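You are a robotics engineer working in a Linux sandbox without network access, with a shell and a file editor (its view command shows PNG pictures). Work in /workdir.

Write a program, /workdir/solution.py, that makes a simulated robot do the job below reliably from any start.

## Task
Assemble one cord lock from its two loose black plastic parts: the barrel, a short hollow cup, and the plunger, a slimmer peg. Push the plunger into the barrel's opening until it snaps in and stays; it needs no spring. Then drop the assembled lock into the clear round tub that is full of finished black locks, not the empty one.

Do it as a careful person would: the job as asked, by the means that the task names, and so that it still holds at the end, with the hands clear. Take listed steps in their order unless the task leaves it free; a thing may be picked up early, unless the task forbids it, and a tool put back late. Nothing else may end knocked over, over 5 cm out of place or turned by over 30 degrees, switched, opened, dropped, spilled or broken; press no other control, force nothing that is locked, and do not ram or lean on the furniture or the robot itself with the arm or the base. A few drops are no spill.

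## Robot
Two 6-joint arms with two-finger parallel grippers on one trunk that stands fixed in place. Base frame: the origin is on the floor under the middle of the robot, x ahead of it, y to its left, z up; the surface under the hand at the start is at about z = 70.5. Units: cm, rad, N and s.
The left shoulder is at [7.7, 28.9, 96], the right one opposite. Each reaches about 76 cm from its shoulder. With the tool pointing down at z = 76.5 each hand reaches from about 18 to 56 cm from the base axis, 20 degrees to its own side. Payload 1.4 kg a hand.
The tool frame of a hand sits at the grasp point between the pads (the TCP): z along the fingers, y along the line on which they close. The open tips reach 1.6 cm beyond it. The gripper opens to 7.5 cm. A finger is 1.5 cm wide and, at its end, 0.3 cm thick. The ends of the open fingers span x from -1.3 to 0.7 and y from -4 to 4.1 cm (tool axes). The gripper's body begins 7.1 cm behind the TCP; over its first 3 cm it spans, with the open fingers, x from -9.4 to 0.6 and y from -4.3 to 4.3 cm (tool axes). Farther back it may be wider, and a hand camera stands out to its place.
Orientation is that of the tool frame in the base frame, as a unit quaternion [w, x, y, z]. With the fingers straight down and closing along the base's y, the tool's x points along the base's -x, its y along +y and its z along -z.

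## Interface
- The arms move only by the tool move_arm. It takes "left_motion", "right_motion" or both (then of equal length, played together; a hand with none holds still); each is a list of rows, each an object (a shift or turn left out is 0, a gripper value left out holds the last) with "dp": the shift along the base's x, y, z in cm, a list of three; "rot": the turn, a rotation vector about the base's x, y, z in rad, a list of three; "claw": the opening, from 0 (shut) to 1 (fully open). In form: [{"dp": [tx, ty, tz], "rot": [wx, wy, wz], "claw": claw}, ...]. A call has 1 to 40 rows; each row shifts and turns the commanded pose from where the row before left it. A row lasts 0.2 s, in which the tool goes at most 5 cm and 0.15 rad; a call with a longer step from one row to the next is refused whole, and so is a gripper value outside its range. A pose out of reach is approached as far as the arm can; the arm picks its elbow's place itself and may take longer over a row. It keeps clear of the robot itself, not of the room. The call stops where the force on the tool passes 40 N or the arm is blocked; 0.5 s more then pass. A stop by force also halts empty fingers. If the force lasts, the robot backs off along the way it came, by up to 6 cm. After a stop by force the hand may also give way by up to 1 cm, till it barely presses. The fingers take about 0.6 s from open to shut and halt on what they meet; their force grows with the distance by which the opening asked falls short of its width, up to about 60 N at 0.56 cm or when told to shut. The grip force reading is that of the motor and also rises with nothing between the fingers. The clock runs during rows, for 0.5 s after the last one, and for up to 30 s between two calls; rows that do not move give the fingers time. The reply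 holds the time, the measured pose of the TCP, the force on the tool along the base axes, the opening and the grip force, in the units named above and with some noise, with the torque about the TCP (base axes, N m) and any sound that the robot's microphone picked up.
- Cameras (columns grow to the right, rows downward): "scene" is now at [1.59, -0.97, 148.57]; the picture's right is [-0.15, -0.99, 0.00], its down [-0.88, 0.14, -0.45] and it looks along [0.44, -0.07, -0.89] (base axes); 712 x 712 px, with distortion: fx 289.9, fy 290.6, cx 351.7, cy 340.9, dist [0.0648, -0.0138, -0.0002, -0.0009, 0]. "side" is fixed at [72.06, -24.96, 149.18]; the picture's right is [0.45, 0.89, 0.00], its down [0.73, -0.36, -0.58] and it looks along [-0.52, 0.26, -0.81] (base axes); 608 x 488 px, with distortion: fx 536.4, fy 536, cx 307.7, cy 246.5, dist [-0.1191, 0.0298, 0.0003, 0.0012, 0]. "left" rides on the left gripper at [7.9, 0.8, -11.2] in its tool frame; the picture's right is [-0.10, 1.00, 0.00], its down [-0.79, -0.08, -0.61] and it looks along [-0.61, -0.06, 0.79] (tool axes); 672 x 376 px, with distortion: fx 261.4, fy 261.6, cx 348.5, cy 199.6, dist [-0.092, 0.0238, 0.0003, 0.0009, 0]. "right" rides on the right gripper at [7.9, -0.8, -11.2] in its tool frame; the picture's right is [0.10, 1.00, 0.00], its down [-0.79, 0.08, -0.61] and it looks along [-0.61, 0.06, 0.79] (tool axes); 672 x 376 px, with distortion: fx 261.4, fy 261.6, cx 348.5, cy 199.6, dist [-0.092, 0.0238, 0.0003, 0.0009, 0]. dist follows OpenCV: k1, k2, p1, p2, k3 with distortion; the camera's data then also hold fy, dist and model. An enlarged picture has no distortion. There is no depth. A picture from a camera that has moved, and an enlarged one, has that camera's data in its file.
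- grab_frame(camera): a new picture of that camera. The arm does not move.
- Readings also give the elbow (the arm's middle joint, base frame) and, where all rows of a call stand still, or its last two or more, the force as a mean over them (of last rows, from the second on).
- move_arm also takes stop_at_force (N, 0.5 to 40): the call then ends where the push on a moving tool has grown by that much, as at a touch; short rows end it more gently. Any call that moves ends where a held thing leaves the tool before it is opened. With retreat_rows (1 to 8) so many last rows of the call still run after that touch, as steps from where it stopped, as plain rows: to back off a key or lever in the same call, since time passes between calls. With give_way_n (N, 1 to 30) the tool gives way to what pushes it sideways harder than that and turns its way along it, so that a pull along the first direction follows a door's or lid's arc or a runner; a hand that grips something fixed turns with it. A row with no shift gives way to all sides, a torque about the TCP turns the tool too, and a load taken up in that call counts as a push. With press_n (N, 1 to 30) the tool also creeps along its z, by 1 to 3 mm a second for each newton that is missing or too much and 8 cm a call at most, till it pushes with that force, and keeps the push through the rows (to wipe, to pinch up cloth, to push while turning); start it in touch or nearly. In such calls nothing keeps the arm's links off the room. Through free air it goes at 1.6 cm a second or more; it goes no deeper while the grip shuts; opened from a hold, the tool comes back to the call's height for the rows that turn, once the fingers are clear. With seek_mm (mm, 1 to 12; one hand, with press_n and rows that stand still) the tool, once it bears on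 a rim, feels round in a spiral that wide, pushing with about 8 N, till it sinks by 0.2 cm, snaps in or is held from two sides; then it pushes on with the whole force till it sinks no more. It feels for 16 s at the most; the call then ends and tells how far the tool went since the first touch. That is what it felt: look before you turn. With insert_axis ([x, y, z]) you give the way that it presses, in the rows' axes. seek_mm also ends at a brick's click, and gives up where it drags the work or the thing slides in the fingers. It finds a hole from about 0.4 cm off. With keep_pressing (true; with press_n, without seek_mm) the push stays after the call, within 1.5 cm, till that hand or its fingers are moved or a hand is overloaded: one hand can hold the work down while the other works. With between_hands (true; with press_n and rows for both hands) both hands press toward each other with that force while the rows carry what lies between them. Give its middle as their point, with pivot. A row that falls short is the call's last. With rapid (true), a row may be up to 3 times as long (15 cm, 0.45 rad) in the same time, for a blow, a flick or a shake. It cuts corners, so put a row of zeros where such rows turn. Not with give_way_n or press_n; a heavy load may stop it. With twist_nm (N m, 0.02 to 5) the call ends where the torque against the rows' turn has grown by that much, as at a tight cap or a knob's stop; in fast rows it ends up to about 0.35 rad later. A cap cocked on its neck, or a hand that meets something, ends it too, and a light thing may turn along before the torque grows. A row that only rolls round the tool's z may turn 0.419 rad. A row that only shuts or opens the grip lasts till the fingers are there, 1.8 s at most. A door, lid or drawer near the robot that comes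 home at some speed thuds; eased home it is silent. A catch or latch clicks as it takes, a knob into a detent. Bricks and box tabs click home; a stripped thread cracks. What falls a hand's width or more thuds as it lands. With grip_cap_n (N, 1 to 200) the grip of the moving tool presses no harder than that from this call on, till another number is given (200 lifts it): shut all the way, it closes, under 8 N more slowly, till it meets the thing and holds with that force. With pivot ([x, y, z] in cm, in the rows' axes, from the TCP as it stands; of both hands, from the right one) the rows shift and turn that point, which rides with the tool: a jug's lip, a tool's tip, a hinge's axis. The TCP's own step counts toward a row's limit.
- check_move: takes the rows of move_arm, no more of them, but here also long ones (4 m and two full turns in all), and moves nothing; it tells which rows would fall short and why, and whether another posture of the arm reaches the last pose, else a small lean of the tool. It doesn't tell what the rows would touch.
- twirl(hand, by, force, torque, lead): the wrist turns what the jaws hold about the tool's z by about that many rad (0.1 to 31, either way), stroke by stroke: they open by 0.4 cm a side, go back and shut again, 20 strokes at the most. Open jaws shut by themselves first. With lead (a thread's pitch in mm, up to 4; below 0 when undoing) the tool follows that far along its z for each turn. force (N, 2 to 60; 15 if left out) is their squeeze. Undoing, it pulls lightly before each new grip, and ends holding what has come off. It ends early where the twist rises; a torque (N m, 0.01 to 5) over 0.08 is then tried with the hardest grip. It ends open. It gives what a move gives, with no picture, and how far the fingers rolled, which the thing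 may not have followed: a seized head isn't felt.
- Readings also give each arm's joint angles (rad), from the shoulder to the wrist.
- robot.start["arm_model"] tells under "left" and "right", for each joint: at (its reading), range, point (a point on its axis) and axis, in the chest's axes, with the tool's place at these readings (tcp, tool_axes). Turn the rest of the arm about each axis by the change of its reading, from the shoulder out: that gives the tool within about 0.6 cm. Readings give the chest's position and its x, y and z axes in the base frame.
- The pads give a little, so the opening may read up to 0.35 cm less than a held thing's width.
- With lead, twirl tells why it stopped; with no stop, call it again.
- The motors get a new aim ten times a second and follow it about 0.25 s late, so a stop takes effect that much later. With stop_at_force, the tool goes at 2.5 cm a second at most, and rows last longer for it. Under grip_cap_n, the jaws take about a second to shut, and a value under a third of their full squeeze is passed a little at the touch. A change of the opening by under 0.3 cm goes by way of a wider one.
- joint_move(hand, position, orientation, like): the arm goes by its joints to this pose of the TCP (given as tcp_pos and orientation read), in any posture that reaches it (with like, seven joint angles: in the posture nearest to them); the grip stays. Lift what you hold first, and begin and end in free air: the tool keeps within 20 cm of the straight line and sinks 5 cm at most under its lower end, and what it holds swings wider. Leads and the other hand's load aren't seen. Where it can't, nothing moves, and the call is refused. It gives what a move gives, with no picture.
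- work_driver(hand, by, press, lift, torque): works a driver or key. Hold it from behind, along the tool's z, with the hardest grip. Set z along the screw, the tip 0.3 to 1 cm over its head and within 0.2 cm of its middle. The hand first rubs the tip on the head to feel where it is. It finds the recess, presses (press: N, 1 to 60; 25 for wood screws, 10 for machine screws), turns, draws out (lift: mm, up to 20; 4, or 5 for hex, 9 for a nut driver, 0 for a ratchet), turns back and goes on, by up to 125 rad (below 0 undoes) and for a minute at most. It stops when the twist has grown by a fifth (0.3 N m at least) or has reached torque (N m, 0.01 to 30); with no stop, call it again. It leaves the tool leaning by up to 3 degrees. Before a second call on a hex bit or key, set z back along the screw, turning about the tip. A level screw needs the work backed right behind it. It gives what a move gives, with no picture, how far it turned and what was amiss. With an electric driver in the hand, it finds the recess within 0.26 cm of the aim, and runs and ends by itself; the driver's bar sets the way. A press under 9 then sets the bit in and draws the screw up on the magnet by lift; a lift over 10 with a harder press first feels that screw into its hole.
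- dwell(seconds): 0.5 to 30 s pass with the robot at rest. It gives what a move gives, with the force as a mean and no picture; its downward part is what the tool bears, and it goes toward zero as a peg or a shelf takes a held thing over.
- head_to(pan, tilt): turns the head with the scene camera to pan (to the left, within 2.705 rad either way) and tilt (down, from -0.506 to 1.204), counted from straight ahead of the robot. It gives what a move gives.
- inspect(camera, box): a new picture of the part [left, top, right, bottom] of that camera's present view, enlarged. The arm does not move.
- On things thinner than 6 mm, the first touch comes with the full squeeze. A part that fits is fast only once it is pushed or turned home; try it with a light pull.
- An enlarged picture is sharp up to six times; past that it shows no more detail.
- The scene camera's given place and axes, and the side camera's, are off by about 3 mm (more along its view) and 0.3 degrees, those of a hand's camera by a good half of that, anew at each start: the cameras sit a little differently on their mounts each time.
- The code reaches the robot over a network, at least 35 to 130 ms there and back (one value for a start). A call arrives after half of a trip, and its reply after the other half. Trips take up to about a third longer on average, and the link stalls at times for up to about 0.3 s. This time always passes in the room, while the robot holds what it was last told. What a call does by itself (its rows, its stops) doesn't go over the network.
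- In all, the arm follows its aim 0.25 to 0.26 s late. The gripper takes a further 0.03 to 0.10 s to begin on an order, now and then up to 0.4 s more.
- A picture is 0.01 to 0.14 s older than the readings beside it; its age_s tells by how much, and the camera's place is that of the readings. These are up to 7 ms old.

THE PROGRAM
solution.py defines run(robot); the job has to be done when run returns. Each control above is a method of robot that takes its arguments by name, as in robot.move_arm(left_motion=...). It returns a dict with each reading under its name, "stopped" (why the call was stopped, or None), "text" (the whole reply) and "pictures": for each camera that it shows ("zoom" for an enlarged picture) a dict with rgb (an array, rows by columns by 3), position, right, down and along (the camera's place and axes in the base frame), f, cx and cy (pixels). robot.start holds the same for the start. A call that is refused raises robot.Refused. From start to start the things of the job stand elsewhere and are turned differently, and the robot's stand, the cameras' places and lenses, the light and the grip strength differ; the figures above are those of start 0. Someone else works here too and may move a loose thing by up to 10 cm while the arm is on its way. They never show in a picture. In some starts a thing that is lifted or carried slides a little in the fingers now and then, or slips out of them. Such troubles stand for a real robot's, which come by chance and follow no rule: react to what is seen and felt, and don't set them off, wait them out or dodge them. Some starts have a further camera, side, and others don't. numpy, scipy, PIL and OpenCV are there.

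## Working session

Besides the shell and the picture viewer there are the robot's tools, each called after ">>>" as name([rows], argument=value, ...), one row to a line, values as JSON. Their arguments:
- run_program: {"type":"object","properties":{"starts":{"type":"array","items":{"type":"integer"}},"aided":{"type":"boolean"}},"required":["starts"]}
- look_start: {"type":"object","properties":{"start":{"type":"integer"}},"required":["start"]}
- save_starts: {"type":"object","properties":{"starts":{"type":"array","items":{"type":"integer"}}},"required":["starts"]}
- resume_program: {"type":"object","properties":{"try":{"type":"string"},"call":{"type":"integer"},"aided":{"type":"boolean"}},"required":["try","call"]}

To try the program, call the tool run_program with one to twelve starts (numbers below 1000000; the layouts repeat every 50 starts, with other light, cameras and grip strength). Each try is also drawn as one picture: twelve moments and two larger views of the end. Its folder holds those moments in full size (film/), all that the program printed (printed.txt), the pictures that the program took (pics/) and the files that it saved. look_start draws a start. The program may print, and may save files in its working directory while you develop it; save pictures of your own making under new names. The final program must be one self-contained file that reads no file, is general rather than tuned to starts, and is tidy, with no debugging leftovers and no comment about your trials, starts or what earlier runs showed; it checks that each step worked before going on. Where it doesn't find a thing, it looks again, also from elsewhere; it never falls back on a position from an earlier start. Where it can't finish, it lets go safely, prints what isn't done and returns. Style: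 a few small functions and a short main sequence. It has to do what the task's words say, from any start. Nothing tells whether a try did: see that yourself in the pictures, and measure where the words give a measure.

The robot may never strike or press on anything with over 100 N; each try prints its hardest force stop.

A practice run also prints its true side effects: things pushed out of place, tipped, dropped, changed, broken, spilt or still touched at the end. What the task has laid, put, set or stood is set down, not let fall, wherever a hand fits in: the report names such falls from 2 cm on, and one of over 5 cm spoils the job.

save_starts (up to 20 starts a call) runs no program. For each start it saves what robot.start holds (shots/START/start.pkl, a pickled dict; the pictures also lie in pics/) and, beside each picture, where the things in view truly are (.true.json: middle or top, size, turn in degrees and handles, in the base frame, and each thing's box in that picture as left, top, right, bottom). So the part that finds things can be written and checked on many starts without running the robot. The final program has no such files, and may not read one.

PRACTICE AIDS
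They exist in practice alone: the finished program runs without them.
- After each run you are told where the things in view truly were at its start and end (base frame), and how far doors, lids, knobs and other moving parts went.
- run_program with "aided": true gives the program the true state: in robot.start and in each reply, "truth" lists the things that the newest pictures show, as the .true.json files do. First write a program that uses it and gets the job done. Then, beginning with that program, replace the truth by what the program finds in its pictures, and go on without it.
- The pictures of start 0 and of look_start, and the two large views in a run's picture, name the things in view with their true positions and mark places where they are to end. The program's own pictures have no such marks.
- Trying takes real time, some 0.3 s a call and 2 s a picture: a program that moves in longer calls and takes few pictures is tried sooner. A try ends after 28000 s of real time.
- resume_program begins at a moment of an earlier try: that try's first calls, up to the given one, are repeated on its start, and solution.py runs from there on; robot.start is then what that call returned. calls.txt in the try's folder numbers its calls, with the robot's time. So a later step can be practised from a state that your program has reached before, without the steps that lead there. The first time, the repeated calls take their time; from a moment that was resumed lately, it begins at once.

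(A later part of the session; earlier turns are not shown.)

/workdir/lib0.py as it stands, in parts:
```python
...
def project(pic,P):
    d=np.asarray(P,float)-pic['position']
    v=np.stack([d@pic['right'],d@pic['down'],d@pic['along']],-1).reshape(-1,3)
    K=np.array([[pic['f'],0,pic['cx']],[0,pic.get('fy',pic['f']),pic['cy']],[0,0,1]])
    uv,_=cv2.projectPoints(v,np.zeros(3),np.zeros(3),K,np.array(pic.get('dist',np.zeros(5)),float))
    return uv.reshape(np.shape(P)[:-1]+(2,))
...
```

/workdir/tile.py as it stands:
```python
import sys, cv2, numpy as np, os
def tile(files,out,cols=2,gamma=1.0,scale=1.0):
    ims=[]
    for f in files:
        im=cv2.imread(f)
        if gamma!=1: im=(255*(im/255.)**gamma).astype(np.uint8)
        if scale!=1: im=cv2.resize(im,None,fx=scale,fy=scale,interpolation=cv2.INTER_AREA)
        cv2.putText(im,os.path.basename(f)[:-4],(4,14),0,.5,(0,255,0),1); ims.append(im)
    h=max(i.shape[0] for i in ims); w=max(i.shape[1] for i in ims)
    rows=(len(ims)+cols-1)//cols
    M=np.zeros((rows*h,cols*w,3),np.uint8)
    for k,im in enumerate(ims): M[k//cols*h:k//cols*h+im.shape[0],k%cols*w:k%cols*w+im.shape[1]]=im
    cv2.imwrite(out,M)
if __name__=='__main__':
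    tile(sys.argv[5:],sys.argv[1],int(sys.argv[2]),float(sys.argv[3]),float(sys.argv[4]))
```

>>> run_program(starts=[0], aided=true)

```text
start 0: the program ran to its end; ended at 10 s after 17 calls; force stops 0; side effects: none; picture: runs/005_start0/film.png
truly, at the start (base frame, cm): lock barrel middle [37.7, 8.3, 71.2], turned -54.0 degrees; tub of cord locks middle [35.5, -17.6, 73.8], turned -137.0 degrees; lock plunger middle [54.5, 0.0, 71.2], turned -90.0 degrees; empty clear tub middle [56.2, -15.5, 73.8], turned -90.0 degrees; bag of springs middle [35.4, -40.2, 71.7]
truly, at the end (base frame, cm): lock barrel middle [37.7, 8.3, 71.2], turned -54.0 degrees; tub of cord locks middle [35.5, -17.6, 73.8], turned -137.0 degrees; lock spring coils middle [37.9, 2.4, 70.7], slid to 0.0 (shut 0.0, open 0.7); lock spring coils middle [38.3, 1.7, 70.7], slid to 0.0 (shut 0.0, open 0.7); lock spring middle [38.8, 1.6, 70.7], turned -103.0 degrees; lock spring coils middle [37.9, 1.1, 70.7], slid to 0.0 (shut 0.0, open 0.7); lock spring middle [38.4, 1.0, 70.7], turned -108.0 degrees; lock plunger middle [54.5, 0.0, 71.2], turned -90.0 degrees; empty clear tub middle [56.2, -15.5, 73.8], turned -90.0 degrees; lock spring middle [50.6, 10.1, 70.7], turned -178.0 degrees; lock spring coils middle [50.6, 10.6, 70.7], slid to 0.0 (shut 0.0, open 0.7); kitchen scale middle [65.5, -33.5, 71.4], turned -90.0 degrees; kitchen scale tare button middle [56.9, -39.0, 72.4], slid to -0.0 (shut 0.0, open 0.2); bag of springs middle [35.4, -40.2, 71.7]
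truly, parts that move: kitchen scale tare button slides from 0 (shut) to 2 (open) mm: -0 at the start, -0 to -0 on the way, -0 at the end; lock spring coils slides from 0 (shut) to 7 (open) mm: 0 at the start, 0 to 0 on the way, 0 at the end
right go [ 35.5 -17.6  83. ] err [0.1  0.09 0.49] rerr [ 0.573 -0.802 -0.229] F [-0.1, 0.8, 1.6] w 7.5 None []
right [346.949 123.627] (378, 672, 3) 620.2 340.9 378.9 2.37 times; it has an f, cx and cy of its own
right [346.949 123.627] (378, 672, 3) 1522.5 345.9 637.6 5.82 times; it has an f, cx and cy of its own
left go [38. 10. 88.] err [-0.37 -0.13  0.04] rerr [-0.115  0.    -0.229] F [-7.6, 3.8, -1.1] w 0.0 None []
right go [ 40. -15.  95.] err [-0.19  0.    0.23] rerr [ 0.344 -0.344  0.229] F [-7.5, -4.0, -2.8] w 7.5 None []
right go [45. -5. 88.] err [-0.18  0.04  0.17] rerr [-0.102  0.167 -0.369] F [-3.0, -0.4, 1.1] w 7.5 None []
[ 45.43 -18.57  89.64] [-0.05   0.996 -0.068]
time_s: 9.6
left_tcp_pos: [37.76, 9.87, 88.05]
left_orientation: [0.001, 0.001, 1.0, -0.001]
left_wrist_force: [-3.9, 1.8, -0.2]
left_moment: [-0.03, 0.02, 0.04]
left_gripper_width: 0.0
left_grip_force: 40.6
left_joint angles: [0.508, 0.595, 0.0, 1.449, 1.096, 1.569, 0.506]
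left_elbow: [20.69, 21.8, 117.89]
right_tcp_pos: [44.82, -4.96, 88.17]
right_orientation: [0.291, -0.642, 0.647, 0.291]
right_wrist_force: [-3.0, -0.4, 1.1]
right_moment: [-0.06, 0.05, -0.04]
right_gripper_width: 7.5
right_grip_force: 0.0
right_joint angles: [0.379, 0.534, 0.0, 1.66, 0.543, 0.803, -1.018]
right_elbow: [20.3, -24.28, 118.71]
right joints allow a turn about the tool's z of: [3.142, -0.873]
chest position: [0.01, 0.0, 95.98]
chest axes: [[1.0, 0.0, 0.0], [0.0, 1.0, 0.0], [0.0, 0.0, 1.0]]
head pan, tilt: [-0.155, 1.107]
right [400.295 233.554] (378, 672, 3) 490.4 228.0 119.6 1.88 times; it has an f, cx and cy of its own
right [401.931 206.475] (378, 672, 3) 1543.0 15.3 147.8 5.90 times; it has an f, cx and cy of its own
side [423.405 221.993] (486, 608, 3) 1568.1 -41.6 316.9 2.92 times; it has an f, cx and cy of its own
(712, 712, 3) 3.59 times; it has an f, cx and cy of its own
(378, 672, 3) 3.74 times; it has an f, cx and cy of its own
(378, 672, 3) 3.75 times; it has an f, cx and cy of its own
(378, 672, 3) 6.26 times; it has an f, cx and cy of its own
dict_keys(['stopped', 'text', '6.26 times; it has an f, cx and cy of its own', 'truth', 'pictures'])
```

```bash
cd /workdir; ls runs/005_start0/pics/*.png; python3 tile.py v/a.png 2 0.6 1 $(ls runs/005_start0/pics/*.png | grep -v /000_ | head -8)
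```

```text
runs/005_start0/pics/000_left.png
runs/005_start0/pics/000_right.png
runs/005_start0/pics/000_scene.png
runs/005_start0/pics/000_side.png
runs/005_start0/pics/002_right.png
runs/005_start0/pics/003_zoom.png
runs/005_start0/pics/004_zoom.png
runs/005_start0/pics/009_right.png
runs/005_start0/pics/010_zoom.png
runs/005_start0/pics/011_zoom.png
runs/005_start0/pics/012_side.png
runs/005_start0/pics/013_zoom.png
runs/005_start0/pics/014_scene.png
runs/005_start0/pics/015_zoom.png
runs/005_start0/pics/016_zoom.png
runs/005_start0/pics/017_zoom.png
runs/005_start0/pics/018_zoom.png
```

View /workdir/v/a.png

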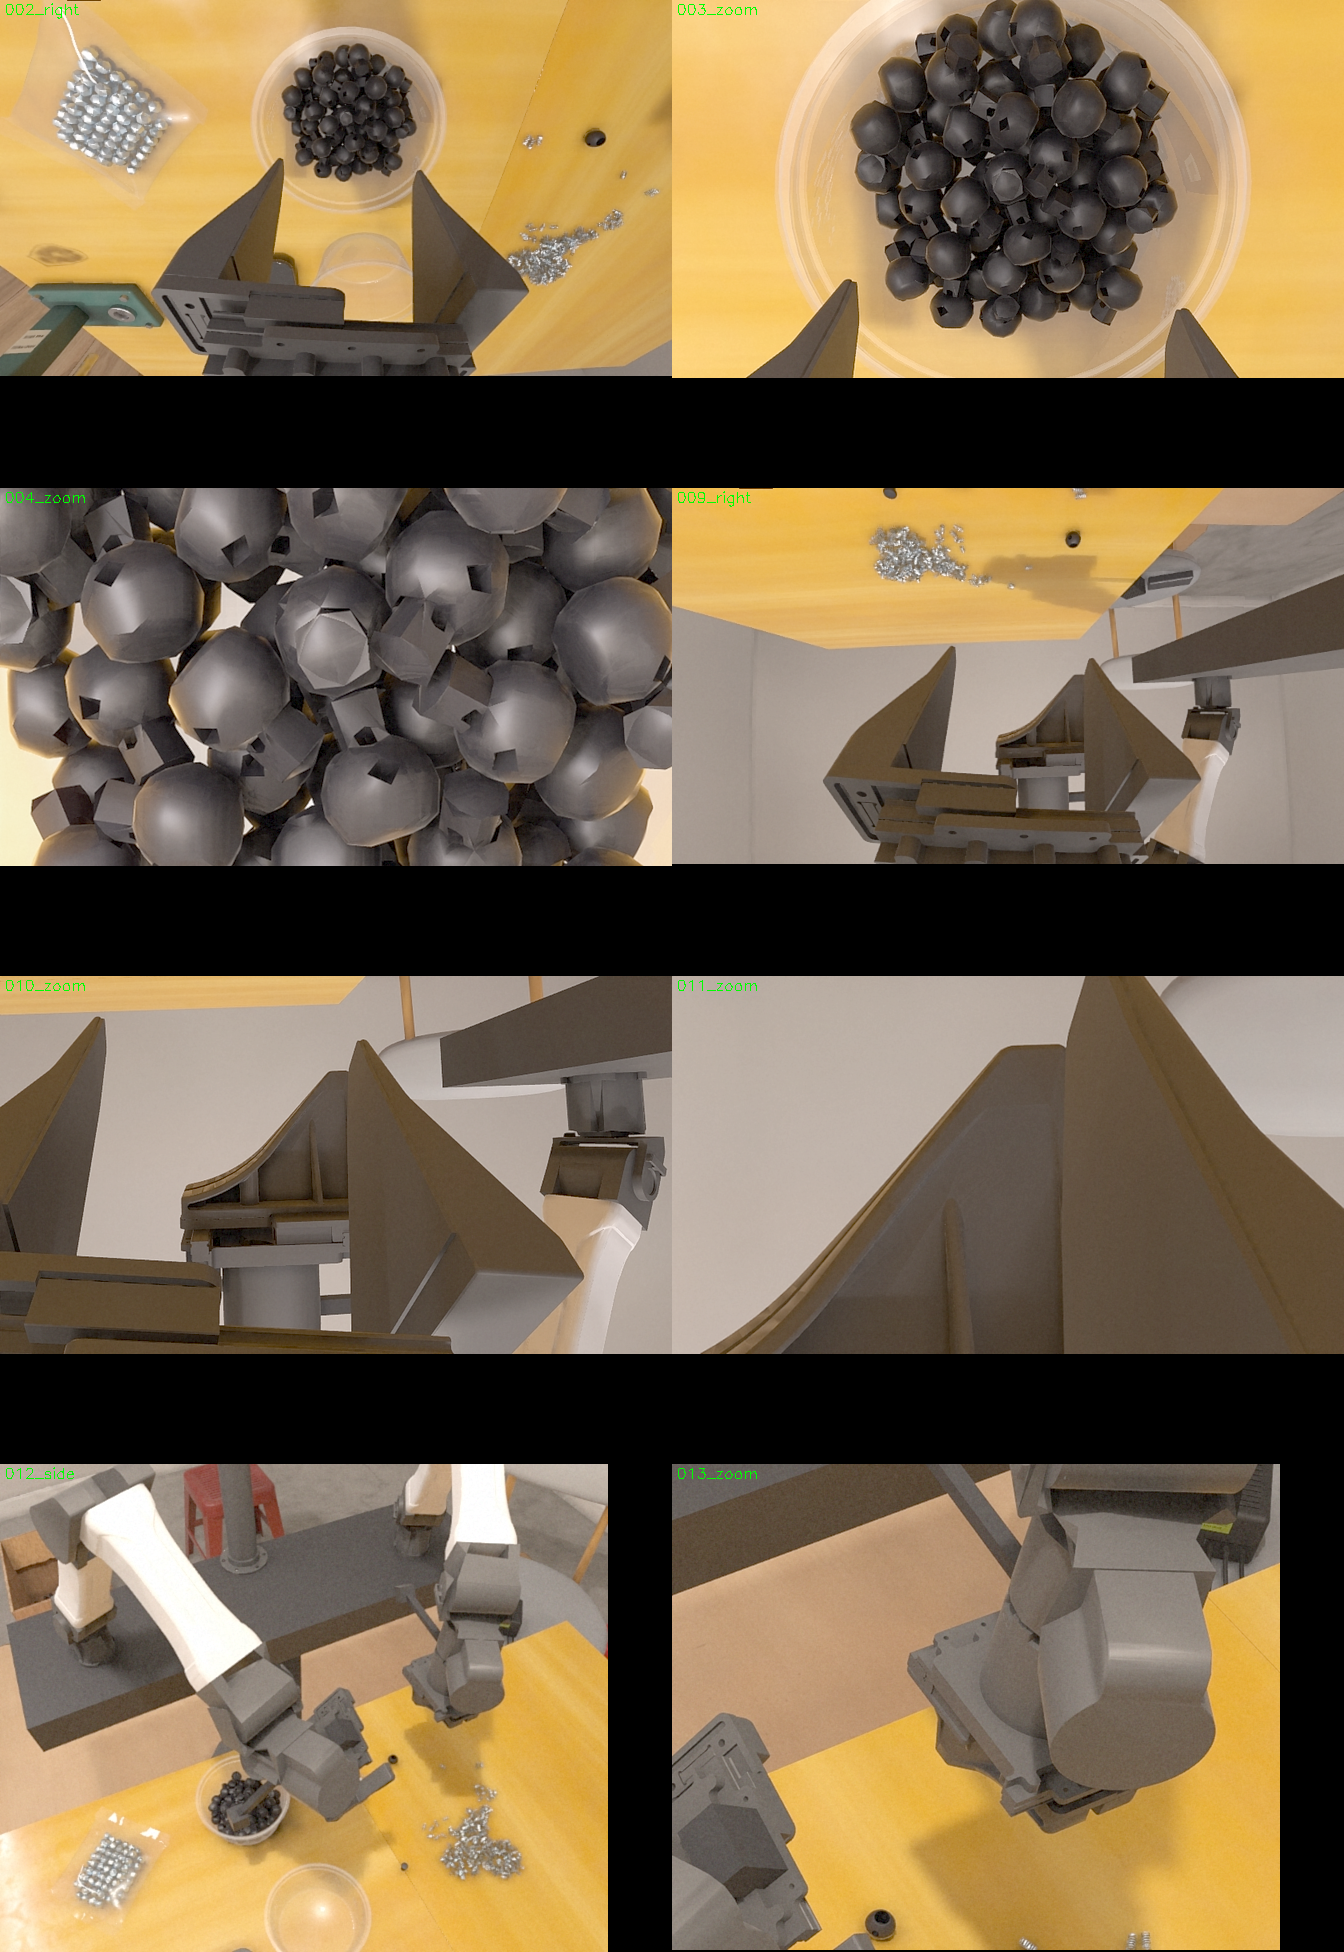

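```bash
cd /workdir; cat > an2.py <<'E'
from lib0 import *
import json
from scipy.optimize import least_squares
for i in range(40):
    s=pickle.load(open(f'shots/{i}/start.pkl','rb'))
    out=''
    for cam in ('scene','left','right'):
        pic=s['pictures'][cam]
        th=json.load(open(f'shots/{i}/pics/000_{cam}.true.json'))['things']
        d=[]
        for t in th:
            if t['name'] in('lock barrel','lock plunger'):
                b=t['box']; c=np.array([b[0]+b[2],b[1]+b[3]])/2
                d.append((t['name'][5],np.round(c-project(pic,t['centre']),1).tolist()))
        out+=f' {cam} {d}'
    print(i,out, [round(s['pictures'][c]['f']) for c in ('scene','left','right')])
E
python3 an2.py
```

```text
Traceback (most recent call last):
  File "/workdir/an2.py", line 13, in <module>
    b=t['box']; c=np.array([b[0]+b[2],b[1]+b[3]])/2
      ~^^^^^^^
KeyError: 'box'
```

```bash
cd /workdir; sed -i "s/if t\['name'\] in('lock barrel','lock plunger'):/if t['name'] in('lock barrel','lock plunger') and 'box' in t:/" an2.py; python3 an2.py
```

```text
0  scene [('b', [-0.5, -1.2])] left [('b', [5.1, 1.9]), ('p', [4.3, 0.2])] right [('b', [6.1, -2.8])] [290, 261, 261]
1  scene [('b', [1.3, 0.8])] left [('b', [-17.3, 6.3]), ('p', [-17.1, 6.5])] right [] [332, 261, 261]
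2  scene [('b', [-2.2, 0.3])] left [('b', [-7.6, 0.3]), ('p', [-9.3, 0.5])] right [('b', [27.7, 11.4])] [319, 261, 261]
3  scene [('b', [0.3, -0.2])] left [('b', [-2.8, -10.7])] right [] [299, 261, 261]
4  scene [('b', [0.6, 3.3])] left [('b', [4.9, 3.7]), ('p', [13.1, 5.8])] right [('b', [-0.4, -4.6])] [284, 261, 261]
5  scene [('b', [-1.2, 0.0])] left [('b', [-2.5, -10.6]), ('p', [-2.5, -11.0])] right [('b', [-6.3, 9.0])] [299, 261, 261]
6  scene [('b', [2.3, -3.2])] left [('b', [-13.6, -10.2]), ('p', [-12.7, -10.5])] right [('b', [-1.8, -4.1])] [360, 261, 261]
7  scene [('b', [0.3, 1.5])] left [('b', [-6.8, -1.5])] right [('b', [-3.5, 10.2]), ('p', [-1.1, 8.6])] [342, 261, 261]
8  scene [('b', [0.5, 0.6])] left [('b', [-5.9, 2.8])] right [('b', [7.5, -4.7]), ('p', [8.1, -2.3])] [340, 261, 261]
9  scene [('b', [-0.7, 2.2]), ('p', [-1.4, 1.2])] left [('b', [-1.7, 0.8]), ('p', [5.0, 3.1])] right [('b', [7.9, -0.3]), ('p', [9.8, 4.0])] [369, 261, 261]
10  scene [('b', [0.7, 2.0]), ('p', [0.7, 2.6])] left [('b', [-10.2, 9.6]), ('p', [-10.4, 10.6])] right [('b', [7.1, -11.2])] [354, 261, 261]
11  scene [('b', [0.8, 1.9])] left [('b', [-0.1, -2.8]), ('p', [-1.1, -4.9])] right [('b', [-0.9, -7.1])] [276, 261, 261]
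12  scene [('b', [1.4, -0.5])] left [('b', [-3.0, 0.8]), ('p', [-14.4, 1.5])] right [('b', [9.8, 9.4])] [264, 261, 261]
13  scene [('b', [-0.1, 1.6])] left [] right [('b', [-4.0, -3.2]), ('p', [-2.3, -1.4])] [275, 261, 261]
14  scene [('b', [-0.1, -0.9]), ('p', [0.1, -1.1])] left [('b', [3.4, 7.6]), ('p', [2.8, 8.7])] right [] [363, 261, 261]
15  scene [('b', [0.8, 1.0])] left [('b', [2.9, 2.2]), ('p', [3.2, 3.1])] right [('b', [12.3, -8.3])] [313, 261, 261]
16  scene [('b', [0.3, -0.2])] left [('b', [4.9, 9.3]), ('p', [4.7, 10.6])] right [('b', [-2.4, 4.1])] [293, 261, 261]
17  scene [('b', [-0.2, -1.9])] left [('b', [3.6, 1.1]), ('p', [3.7, 1.9])] right [('b', [-7.1, -9.4]), ('p', [-1.2, -0.9])] [291, 261, 261]
18  scene [('b', [0.2, -0.1])] left [('b', [0.5, 4.7]), ('p', [3.1, 4.4])] right [('b', [-0.4, -4.3])] [350, 261, 261]
19  scene [('b', [1.0, -1.5])] left [('b', [-1.1, -4.9])] right [('b', [8.1, -5.8]), ('p', [5.9, -3.5])] [295, 261, 261]
20  scene [] left [('b', [0.2, -0.4]), ('p', [0.0, -0.4])] right [('p', [-7.1, 4.9])] [272, 261, 261]
21  scene [('b', [0.5, -0.7])] left [('b', [-5.7, 5.0])] right [('b', [8.6, 0.1]), ('p', [6.1, 0.2])] [268, 261, 261]
22  scene [('b', [2.4, 1.7]), ('p', [1.7, 1.7])] left [('b', [-13.9, 8.4]), ('p', [-14.3, 7.8])] right [('b', [-5.1, -9.6]), ('p', [-4.5, -8.3])] [359, 261, 261]
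23  scene [('b', [2.3, 1.7])] left [('b', [-1.5, -4.0])] right [('p', [1.5, 1.3])] [335, 261, 261]
24  scene [('b', [-1.0, 0.5])] left [('b', [0.7, -0.2]), ('p', [-1.4, -1.8])] right [('b', [0.7, 0.8]), ('p', [1.1, -0.1])] [311, 261, 261]
25  scene [('b', [-0.9, -1.2])] left [('p', [-4.8, -1.4])] right [('p', [9.5, 13.1])] [291, 261, 261]
26  scene [('b', [-0.9, 0.5])] left [('b', [0.8, -0.2]), ('p', [3.0, -0.9])] right [('b', [9.3, 23.5])] [286, 261, 261]
27  scene [('b', [-0.6, 0.2])] left [('b', [-6.0, 9.1]), ('p', [-6.2, 10.4])] right [('b', [-3.5, -0.1]), ('p', [-2.2, 0.5])] [323, 261, 261]
28  scene [('b', [0.8, -0.9])] left [('b', [-7.4, -12.9])] right [('b', [0.1, 5.7]), ('p', [4.3, 7.2])] [310, 261, 261]
29  scene [('b', [-0.1, 1.2])] left [('b', [9.8, 16.8]), ('p', [9.5, 16.6])] right [('b', [1.8, -0.1])] [290, 261, 261]
30  scene [('b', [1.0, 0.1])] left [('b', [-2.2, -0.4]), ('p', [-1.3, -0.4])] right [('b', [-2.8, -19.8]), ('p', [4.2, -18.7])] [275, 261, 261]
31  scene [('b', [1.8, 1.3])] left [('b', [-0.8, -9.8]), ('p', [-2.3, -10.5])] right [('b', [17.8, 3.5])] [345, 261, 261]
32  scene [('b', [1.4, 1.8])] left [('b', [-3.8, 9.0]), ('p', [-3.2, 10.2])] right [] [286, 261, 261]
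33  scene [('b', [-0.8, -0.9])] left [('b', [5.0, -10.6]), ('p', [5.1, -11.9])] right [('p', [-9.3, 1.4])] [292, 261, 261]
34  scene [('b', [0.6, -1.1])] left [('b', [-4.9, 11.0])] right [('b', [-0.2, -15.8]), ('p', [0.6, -10.6])] [327, 261, 261]
35  scene [('b', [-0.0, -0.2])] left [('b', [4.0, 1.3])] right [('b', [-9.8, -2.1]), ('p', [-7.6, -2.0])] [290, 261, 261]
36  scene [('b', [1.6, -0.7])] left [('b', [-1.7, -6.5])] right [('b', [3.5, -2.2]), ('p', [4.2, 1.3])] [353, 261, 261]
37  scene [] left [('b', [-4.6, 9.7]), ('p', [-6.2, 10.7])] right [('p', [-13.3, -4.6])] [354, 261, 261]
38  scene [('b', [2.6, 0.1])] left [('b', [1.2, -6.9]), ('p', [2.1, -7.1])] right [('p', [-0.6, 1.2])] [270, 261, 261]
39  scene [] left [('b', [-0.9, -11.8]), ('p', [-0.3, -13.9])] right [('p', [2.3, 9.6])] [270, 261, 261]
```

```bash
cd /workdir; cat > lib1.py <<'E'
import numpy as np, cv2, pickle
from scipy.spatial.transform import Rotation as Rot
from scipy.optimize import least_squares
np.set_printoptions(precision=3,suppress=True,linewidth=200)
DOWN=np.diag([-1.,1,-1])
J=[0,1,3,4,5,6]
def rod(v): return cv2.Rodrigues(np.asarray(v,float))[0]
def rvec(R): return Rot.from_matrix(R).as_rotvec()
def pose(yaw,tilt): return rod([0,0,yaw])@rod([0,-tilt,0])@DOWN
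def q2R(q): return Rot.from_quat([q[1],q[2],q[3],q[0]]).as_matrix()
def project(pic,P):
    d=np.asarray(P,float)-pic['position']
    v=np.stack([d@pic['right'],d@pic['down'],d@pic['along']],-1).reshape(-1,3)
    K=np.array([[pic['f'],0,pic['cx']],[0,pic.get('fy',pic['f']),pic['cy']],[0,0,1]])
    uv,_=cv2.projectPoints(v,np.zeros(3),np.zeros(3),K,np.array(pic.get('dist',np.zeros(5)),float))
    return uv.reshape(np.shape(P)[:-1]+(2,))
class H:
    def __init__(s,robot,side):
        s.r=robot; s.side=side; s.last=robot.start
        m=robot.start['arm_model'][side]; c=np.array(robot.start['chest position'])
        s.at=np.array(m['at'])[J]; s.rng=np.array(m['range'])[J]; s.pt=np.array(m['point'])[J]+c
        s.ax=np.array(m['axis'])[J]; s.ax/=np.linalg.norm(s.ax,axis=1)[:,None]
        s.tcp0=np.array(m['tcp'])+c; s.R0=Rot.from_matrix(np.array(m['tool_axes']).T).as_matrix()
        s.p=s.pos(); s.R=s.ori()
    def fk(s,q):
        R=np.eye(3); t=np.zeros(3); pts=[]; axs=[]
        for i in range(6):
            pts.append(R@s.pt[i]+t); axs.append(R@s.ax[i])
            Ri=rod(s.ax[i]*(q[i]-s.at[i]))
            t=t+R@(s.pt[i]-Ri@s.pt[i]); R=R@Ri
        p=R@s.tcp0+t; axs=np.array(axs)
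        return p,R@s.R0,np.vstack([np.cross(axs,p-np.array(pts)).T,axs.T])
    def ik(s,p,R,q=None):
        q=(s.q() if q is None else q).copy()
        for i in range(60):
            pp,RR,Jm=s.fk(q); e=np.r_[p-pp,20*rvec(R@RR.T)]
            if np.linalg.norm(e)<1e-4: return q
            Jm[3:]*=20
            d=np.linalg.solve(Jm.T@Jm+.01*np.eye(6),Jm.T@e)
            q=np.clip(q+d*min(1,.3/np.abs(d).max()),s.rng[:,0],s.rng[:,1])
        return None
    def q(s): return np.array(s.last[s.side+'_joint angles'])[J]
    def pos(s): return np.array(s.last[s.side+'_tcp_pos'])
    def ori(s): return q2R(s.last[s.side+'_orientation'])
    def rows(s,path,claw=None,step=3.):
        rows=[]
        for p,R in path:
            p=np.array(p,float); dp=p-s.p; rv=rvec(R@s.R.T)
            n=int(max(1,np.ceil(np.linalg.norm(dp)/step),np.ceil(np.linalg.norm(rv)/.12)))
            rows+=[{'dp':list(dp/n),'rot':list(rv/n)} for _ in range(n)]
            s.p=p; s.R=R
        if claw is not None:
            for r in rows: r['claw']=claw
        return rows
    def run(s,path,claw=None,step=3.,**kw):
        s.last=s.r.move_arm(**{s.side+'_motion':s.rows(path,claw,step)},**kw)
        return s.last
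    def go(s,p=None,R=None,claw=None,step=3.,hold=1,v=True,**kw):
        p=s.p if p is None else np.array(p,float); R=s.R if R is None else R
        s.run([(p,R)]*(1+hold),claw,step,**kw)
        if v: print(s.side,'go',p,'err',s.pos()-p,'rerr',np.degrees(rvec(s.ori()@R.T)),'F',s.last[s.side+'_wrist_force'],'w',s.last[s.side+'_gripper_width'],s.last['stopped'])
        return s.last
    def goq(s,*qs,**kw): return s.run([s.fk(q)[:2] for q in qs],**kw)
def zoomat(robot,cam,pic,uv,k=6):
    H_,W_=pic['rgb'].shape[:2]; w=W_/k/2; h=H_/k/2
    return robot.inspect(camera=cam,box=[uv[0]-w,uv[1]-h,uv[0]+w,uv[1]+h])['pictures']['zoom']
def truth(r): return {t['name']:np.array(t['centre']) for t in r['truth']}
E
cat > body.py <<'E'
def run(robot):
    L=H(robot,'left'); log=[]
    def rec(tag,x=None):
        log.append((tag,x,L.p.copy(),L.R.copy(),{k:v for k,v in L.last.items() if k not in('pictures',)}))
    rng=np.random.default_rng(0)
    B=np.array([53.2,26.4,71.2]); R=pose(-.08,.65); X=B+[-1,0,4]
    L.go(X+[0,0,3],R); L.go(X,R)
    for i in range(14):
        d=rng.uniform(-.1,.1,3)*(i>5)
        L.run([(X+d+[0,0,2.5],R),(X+d+[0,0,2.5],R),(X+d,R),(X+d,R)],step=1 if i<10 else .3); rec('A')
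        print('A',L.pos()-L.p)
    q0=L.ik(X,R)
    for j in range(6):
        L.go(X+[0,0,3],R,v=False); L.go(X,R,v=False)
        e=np.zeros(6); e[j]=1
        L.goq(q0-.04*e,q0-.04*e); L.goq(q0,q0); rec('B%d'%j,0); p0=L.pos(); Jm=L.fk(q0)[2][:3,j]
        out=[]
        for k in range(1,31):
            L.goq(q0+e*k*.0006); rec('B%d'%j,k)
            out.append((L.pos()-p0)@Jm/np.linalg.norm(Jm)*10)
        print('B',j,'mm/step %.2f'%(np.linalg.norm(Jm)*.006),np.round(out,1))
    pickle.dump(log,open('log.pkl','wb'))
E
cat lib1.py body.py > solution.py
```

```text
(no output)
```

>>> run_program(starts=[13,63], aided=true)

```text
start 13: the program ran to its end; ended at 216 s after 220 calls; force stops 0; side effects: none; picture: runs/006_start13/film.png
truly, at the start (base frame, cm): lock barrel middle [53.2, 26.4, 71.2], turned 99.0 degrees; tub of cord locks middle [39.7, -10.4, 73.8], turned -114.0 degrees; bag of springs middle [40.4, -35.2, 71.7]; empty clear tub middle [61.2, -10.5, 73.8], turned -90.0 degrees; lock plunger middle [59.5, 5.0, 71.2], turned -90.0 degrees
truly, at the end (base frame, cm): lock barrel middle [53.2, 26.4, 71.2], turned 99.0 degrees; tub of cord locks middle [39.7, -10.4, 73.8], turned -114.0 degrees; lock plunger middle [59.5, 5.0, 71.2], turned -90.0 degrees; bag of springs middle [40.4, -35.2, 71.7]; empty clear tub middle [61.2, -10.5, 73.8], turned -90.0 degrees
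left go [52.2 26.4 78.2] err [-0.03  0.01  0.26] rerr [-0.14  -0.239 -0.057] F [-4.8, 0.6, 2.3] w 7.51 None
left go [52.2 26.4 75.2] err [ 0.18 -0.04  0.48] rerr [-0.003 -0.461 -0.126] F [0.3, 0.5, 2.1] w 7.51 None
A [ 0.08 -0.07  0.48]
A [0.12 0.   0.51]
A [-0.02 -0.07  0.42]
A [ 0.03 -0.06  0.49]
A [ 0.04 -0.1   0.36]
A [ 0.07 -0.07  0.5 ]
A [ 0.15  -0.095  0.564]
A [ 0.205 -0.094  0.521]
A [ 0.057 -0.047  0.451]
A [ 0.044 -0.047  0.48 ]
A [ 0.142 -0.068  0.523]
A [ 0.086 -0.105  0.448]
A [ 0.123 -0.148  0.463]
A [ 0.148 -0.124  0.556]
B 0 mm/step 0.28 [0.  0.1 0.1 0.9 0.9 0.9 2.  2.1 2.1 2.1 3.2 3.2 3.2 4.3 4.3 4.5 5.4 5.5 5.5 5.6 5.6 6.7 6.8 6.8 7.1 6.8 7.1 7.2 7.2 8.5]
B 1 mm/step 0.29 [ 0.   0.1  0.1  3.4  3.4  3.4  4.8  4.9  5.   5.   6.1  6.   6.   6.   6.1  7.7  7.7  7.7  7.7  7.8  8.7  8.7  8.7  8.8  8.8 10.2 10.2 10.2 11.2 11.2]
B 2 mm/step 0.30 [0.  0.2 1.5 1.6 1.6 1.9 1.9 2.3 2.3 2.5 2.5 2.6 3.2 3.3 3.3 4.2 4.2 4.2 4.4 4.4 4.6 6.6 6.7 6.7 7.3 7.3 7.4 7.5 7.6 7.6]
B 3 mm/step 0.15 [0.  0.2 0.3 0.4 0.4 0.5 1.3 1.2 1.3 1.3 1.3 1.4 1.5 1.5 1.6 1.6 1.6 1.6 1.7 1.7 1.8 1.8 1.8 2.  2.  2.1 2.1 5.6 5.5 5.6]
B 4 mm/step 0.10 [ 0.  -0.   0.1  0.1  0.5  0.5  0.8  1.   1.   1.   1.4  1.4  1.4  1.4  1.4  1.4  1.4  1.5  1.8  2.1  2.1  2.1  2.3  2.3  2.3  2.3  2.5  2.5  3.3  3.1]
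B 5 mm/step 0.03 [ 0.   0.  -0.   0.   0.3  0.4  0.4  0.   0.   0.   0.   0.  -0.1 -0.1 -0.1 -0.1 -0.1 -0.1 -0.1 -0.1 -0.1 -0.1  0.   0.   0.7  0.8  0.8  0.8  0.8  0.8]

start 63: the program ran to its end; ended at 221 s after 220 calls; force stops 0; side effects: none; picture: runs/006_start63/film.png
truly, at the start (base frame, cm): lock barrel middle [53.2, 26.4, 71.2], turned 99.0 degrees; tub of cord locks middle [39.7, -10.4, 73.8], turned -114.0 degrees; bag of springs middle [40.4, -35.2, 71.7]; empty clear tub middle [61.2, -10.5, 73.8], turned -90.0 degrees; lock plunger middle [59.5, 5.0, 71.2], turned -90.0 degrees; kitchen scale tare button middle [61.9, -34.0, 72.4], slid to -0.0 (shut 0.0, open 0.2)
truly, at the end (base frame, cm): lock barrel middle [53.2, 26.4, 71.2], turned 99.0 degrees; tub of cord locks middle [39.7, -10.4, 73.8], turned -114.0 degrees; lock plunger middle [59.5, 5.0, 71.2], turned -90.0 degrees; bag of springs middle [40.4, -35.2, 71.7]; empty clear tub middle [61.2, -10.5, 73.8], turned -90.0 degrees; kitchen scale tare button middle [61.9, -34.0, 72.4], slid to -0.0 (shut 0.0, open 0.2)
truly, parts that move: kitchen scale tare button slides from 0 (shut) to 2 (open) mm: -0 at the start, -0 to -0 on the way, -0 at the end
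left go [52.2 26.4 78.2] err [-0.36  0.04  0.12] rerr [-0.222  0.381 -0.454] F [-5.5, 0.2, 2.3] w 7.5 None
left go [52.2 26.4 75.2] err [0.12 0.01 0.49] rerr [-0.288 -0.341 -0.346] F [0.4, 0.2, 1.5] w 7.5 None
A [ 0.01 -0.03  0.29]
A [ 0.05 -0.04  0.36]
A [ 0.09 -0.03  0.45]
A [ 0.07 -0.04  0.42]
A [ 0.01 -0.02  0.33]
A [ 0.02 -0.02  0.34]
A [ 0.14  -0.055  0.434]
A [ 0.235 -0.034  0.481]
A [ 0.097 -0.027  0.411]
A [-0.056 -0.067  0.32 ]
A [ 0.122 -0.028  0.493]
A [ 0.116 -0.105  0.448]
A [ 0.183 -0.138  0.473]
A [ 0.158 -0.134  0.426]
B 0 mm/step 0.28 [ 0.1  1.6  1.6  2.5  2.6  3.6  3.6  3.6  3.7  3.8  5.4  5.4  5.5  5.8  5.8  5.9  6.8  6.9  6.9  6.9  8.4  8.9  9.   9.2  9.2  9.2  9.8  9.8  9.8 10.4]
B 1 mm/step 0.29 [ 0.   0.1  0.1  2.6  2.6  2.4  4.4  4.4  4.4  4.4  4.4  5.3  5.3  5.3  5.3  5.9  5.8  7.1  7.1  7.1  7.1  8.   8.   8.   8.9  8.9 10.  10.1 10.1 10.1]
B 2 mm/step 0.30 [0.1 0.2 1.1 3.2 3.2 3.2 3.5 3.6 3.7 4.  4.  4.1 4.6 4.6 6.7 6.7 7.1 7.  7.  7.  7.1 7.4 7.5 7.8 7.8 8.  8.3 8.3 9.  9. ]
B 3 mm/step 0.15 [0.  0.1 0.1 0.3 3.7 3.7 3.7 3.7 3.7 3.7 3.7 3.8 3.9 3.9 4.  5.4 5.4 5.4 5.4 5.3 5.3 5.3 5.3 5.3 5.4 6.9 6.9 6.9 6.8 6.8]
B 4 mm/step 0.10 [0.1 0.1 0.3 0.5 0.5 0.6 0.6 0.9 0.7 0.7 0.7 1.5 1.5 1.5 1.5 1.4 1.6 1.8 1.8 2.  2.  2.  2.4 2.4 2.4 2.4 3.1 2.6 2.6 2.6]
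B 5 mm/step 0.03 [ 0.   0.   0.  -1.  -0.7 -0.7 -0.7 -0.7 -0.7 -0.7 -0.7 -0.7 -0.7 -0.3 -0.3 -0.2 -0.2 -0.2 -0.2 -0.3 -0.4 -0.4 -0.4 -0.4 -0.4 -0.4 -0.4 -0.5 -0.5 -0.5]
```

```bash
cd /workdir; cat > body.py <<'E'
CAM=np.array([7.9,.8,-11.2])
def blob(pic,uv,rad=45):
    g=pic['rgb'][...,0].astype(np.float32); bg=cv2.medianBlur(pic['rgb'][...,0].copy(),61)
    m=(g<.45*bg).astype(np.uint8); m=cv2.morphologyEx(m,cv2.MORPH_OPEN,np.ones((3,3)))
    n,lab,st,c=cv2.connectedComponentsWithStats(m)
    d=np.linalg.norm(c-uv,axis=1)+1e3*(st[:,4]<20)+1e3*(st[:,4]>9000); d[0]=1e9
    return c[np.argmin(d)]
def run(robot):
    L=H(robot,'left'); pics=[]
    T=truth(robot.start)
    def look(X,yaw,tilt,elev,dist,k=6):
        R=pose(yaw,tilt); c=X+dist*np.array([-np.cos(yaw)*np.cos(elev),-np.sin(yaw)*np.cos(elev),np.sin(elev)])
        p=c-R@CAM
        print('ik',L.ik(p,R))
        L.go(p+[0,0,3],R); L.go(p,R,hold=3)
        pic=robot.grab_frame(camera='left')['pictures']['left']
        uv=blob(pic,project(pic,X)); print(uv,project(pic,X))
        pics.append(zoomat(robot,'left',pic,uv,k))
        L.go(p+[0,0,3],R)
    B=T['lock barrel']; P=T['lock plunger']
    look(B,-.6,.7,.9,7.5)
    look(B,-.6,.95,.5,7.5)
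    look(B,-.6,.45,1.2,9)
    look(B,-.6,.9,.25,13)
    look(B,-.6,.7,.4,14.5)
    look(P,-.55,.95,.5,7.5)
    look(P,-.55,.9,.25,13)
    look(P,-.55,.7,.4,14.5)
    pickle.dump(pics,open('pics.pkl','wb'))
E
cat lib1.py body.py > solution.py
```

```text
(no output)
```

>>> run_program(starts=[0,4], aided=true)

```text
start 0: the program crashed; ended at 4 s after 4 calls; force stops 0; side effects: none; picture: runs/007_start0/film.png
truly, at the start (base frame, cm): lock barrel middle [37.7, 8.3, 71.2], turned -54.0 degrees; tub of cord locks middle [35.5, -17.6, 73.8], turned -137.0 degrees; lock plunger middle [54.5, 0.0, 71.2], turned -90.0 degrees; empty clear tub middle [56.2, -15.5, 73.8], turned -90.0 degrees; bag of springs middle [35.4, -40.2, 71.7]
truly, at the end (base frame, cm): lock barrel middle [37.7, 8.3, 71.2], turned -54.0 degrees; tub of cord locks middle [35.5, -17.6, 73.8], turned -137.0 degrees; lock spring middle [38.8, 1.6, 70.7], turned -103.0 degrees; lock spring middle [38.4, 2.5, 70.7], turned -77.0 degrees; lock spring coils middle [38.3, 1.7, 70.7], slid to 0.0 (shut 0.0, open 0.7); lock spring middle [38.4, 1.0, 70.7], turned -108.0 degrees; lock spring coils middle [37.9, 2.4, 70.7], slid to 0.0 (shut 0.0, open 0.7); lock spring coils middle [37.9, 1.1, 70.7], slid to 0.0 (shut 0.0, open 0.7); lock spring middle [50.1, 6.7, 70.7], turned 43.0 degrees; lock spring middle [51.1, 7.2, 70.7], turned -160.0 degrees; lock spring coils middle [50.9, 7.6, 70.7], slid to 0.0 (shut 0.0, open 0.7); lock spring coils middle [50.4, 8.6, 70.7], slid to 0.0 (shut 0.0, open 0.7); lock spring coils middle [51.9, 6.2, 70.7], slid to 0.0 (shut 0.0, open 0.7); lock spring middle [50.9, 8.5, 70.7], turned -99.0 degrees; lock spring middle [52.0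, 6.7, 70.7], turned -16.0 degrees; lock spring middle [52.7, 7.0, 70.7], turned -171.0 degrees
truly, parts that move: kitchen scale tare button slides from 0 (shut) to 2 (open) mm: -0 at the start, -0 to -0 on the way, -0 at the end; lock spring coils slides from 0 (shut) to 7 (open) mm: 0 at the start, 0 to 0 on the way, 0 at the end
ik [ 0.621  0.754  2.    -0.312  1.584  0.016]
left go [44.342  2.786 76.598] err [ 0.148 -0.026  0.682] rerr [-0.035 -0.616  0.405] F [0.3, 0.7, 2.6] w 7.5 None
left go [44.342  2.786 73.598] err [ 0.118 -0.016  0.502] rerr [ 0.175 -0.302  0.439] F [-0.5, -0.8, 1.6] w 7.5 None
[327.344  26.006] [348.364 -21.06 ]
Traceback (most recent call last):
  File "solution.py", line 88, in run
    look(B,-.6,.7,.9,7.5)
    ~~~~^^^^^^^^^^^^^^^^^
  File "solution.py", line 85, in look
    pics.append(zoomat(robot,'left',pic,uv,k))
                ~~~~~~^^^^^^^^^^^^^^^^^^^^^^^
  File "solution.py", line 66, in zoomat
    return robot.inspect(camera=cam,box=[uv[0]-w,uv[1]-h,uv[0]+w,uv[1]+h])['pictures']['zoom']
           ~~~~~~~~~~~~~^^^^^^^^^^^^^^^^^^^^^^^^^^^^^^^^^^^^^^^^^^^^^^^^^^
Refused: -5.327102803738317 is not a number from 0 to 376

start 4: the program crashed; ended at 4 s after 4 calls; force stops 0; side effects: none; picture: runs/007_start4/film.png
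truly, at the start (base frame, cm): lock barrel middle [36.3, 8.5, 71.2], turned -168.0 degrees; tub of cord locks middle [31.3, -12.5, 73.8], turned -119.0 degrees; empty clear tub middle [56.2, -15.5, 73.8], turned -90.0 degrees; bag of springs middle [35.4, -40.2, 71.7]; lock plunger middle [54.5, 0.0, 71.2], turned -90.0 degrees; kitchen scale tare button middle [56.9, -39.0, 72.4], slid to -0.0 (shut 0.0, open 0.2); kitchen scale middle [65.5, -33.5, 71.4], turned -90.0 degrees
truly, at the end (base frame, cm): lock barrel middle [36.3, 8.5, 71.2], turned -168.0 degrees; tub of cord locks middle [31.3, -12.5, 73.8], turned -119.0 degrees; lock spring middle [38.8, 1.6, 70.7], turned -103.0 degrees; lock spring middle [38.4, 2.5, 70.7], turned -77.0 degrees; lock spring coils middle [38.3, 1.7, 70.7], slid to 0.0 (shut 0.0, open 0.7); lock spring middle [38.4, 1.0, 70.7], turned -108.0 degrees; lock spring coils middle [37.9, 2.4, 70.7], slid to 0.0 (shut 0.0, open 0.7); lock spring coils middle [37.9, 1.1, 70.7], slid to 0.0 (shut 0.0, open 0.7); lock spring middle [50.1, 6.7, 70.7], turned 43.0 degrees; lock spring coils middle [50.4, 6.3, 70.7], slid to 0.0 (shut 0.0, open 0.7); lock spring middle [51.1, 7.2, 70.7], turned -160.0 degrees; lock spring coils middle [50.9, 7.6, 70.7], slid to 0.0 (shut 0.0, open 0.7); lock spring coils middle [50.4, 8.6, 70.7], slid to 0.0 (shut 0.0, open 0.7); lock spring coils middle [51.9, 6.2, 70.7], slid to 0.0 (shut 0.0, open 0.7); lock spring middle [50.9, 8.5, 70.7], turned -99.0 degrees; lock spring middle [52.0, 6.7, 70.7], turned -16.0 degrees
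truly, parts that move: kitchen scale tare button slides from 0 (shut) to 2 (open) mm: -0 at the start, -0 to -0 on the way, -0 at the end; lock spring coils slides from 0 (shut) to 7 (open) mm: 0 at the start, 0 to 0 on the way, 0 at the end
ik [ 0.638  0.728  2.06  -0.346  1.595  0.029]
left go [42.942  2.986 76.598] err [ 0.278 -0.186  0.432] rerr [-0.215 -0.336  0.41 ] F [-0.9, 0.1, 2.5] w 7.5 None
left go [42.942  2.986 73.598] err [ 0.168 -0.116  0.232] rerr [-0.036 -0.124  0.456] F [0.0, -1.2, 2.6] w 7.5 None
[286.847  28.671] [350.845 -14.754]
Traceback (most recent call last):
  File "solution.py", line 88, in run
    look(B,-.6,.7,.9,7.5)
    ~~~~^^^^^^^^^^^^^^^^^
  File "solution.py", line 85, in look
    pics.append(zoomat(robot,'left',pic,uv,k))
                ~~~~~~^^^^^^^^^^^^^^^^^^^^^^^
  File "solution.py", line 66, in zoomat
    return robot.inspect(camera=cam,box=[uv[0]-w,uv[1]-h,uv[0]+w,uv[1]+h])['pictures']['zoom']
           ~~~~~~~~~~~~~^^^^^^^^^^^^^^^^^^^^^^^^^^^^^^^^^^^^^^^^^^^^^^^^^^
Refused: -2.6622395833333314 is not a number from 0 to 376
```

```bash
cd /workdir; python3 - <<'E'
s=open('lib1.py').read()
s=s.replace("w=W_/k/2; h=H_/k/2\n","w=W_/k/2; h=H_/k/2; uv=np.clip(uv,[w,h],[W_-w,H_-h])\n")
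open('lib1.py','w').write(s)
s=open('body.py').read()
a=s.index("    look(B,-.6,.7,.9,7.5)"); b=s.index("    pickle.dump")
s=s[:a]+"""    look(B,-.6,.75,.6,10)
    look(B,-.6,.5,.85,10.5)
    look(B,-.6,.0,1.35,14)
    look(B,-.6,.9,.22,17)
    look(B,-.6,.7,.4,17)
    look(P,-.55,.78,.55,10.5)
    look(P,-.55,.9,.22,17)
    look(P,-.55,.7,.4,17)
"""+s[b:]
s=s.replace("L.go(p+[0,0,3],R); L.go(p,R,hold=3)","print(p);L.go([p[0],p[1],max(p[2],74)+3],R); L.go(p,R,hold=3)")
open('body.py','w').write(s)
E
cat lib1.py body.py > solution.py
```

```text
(no output)
```

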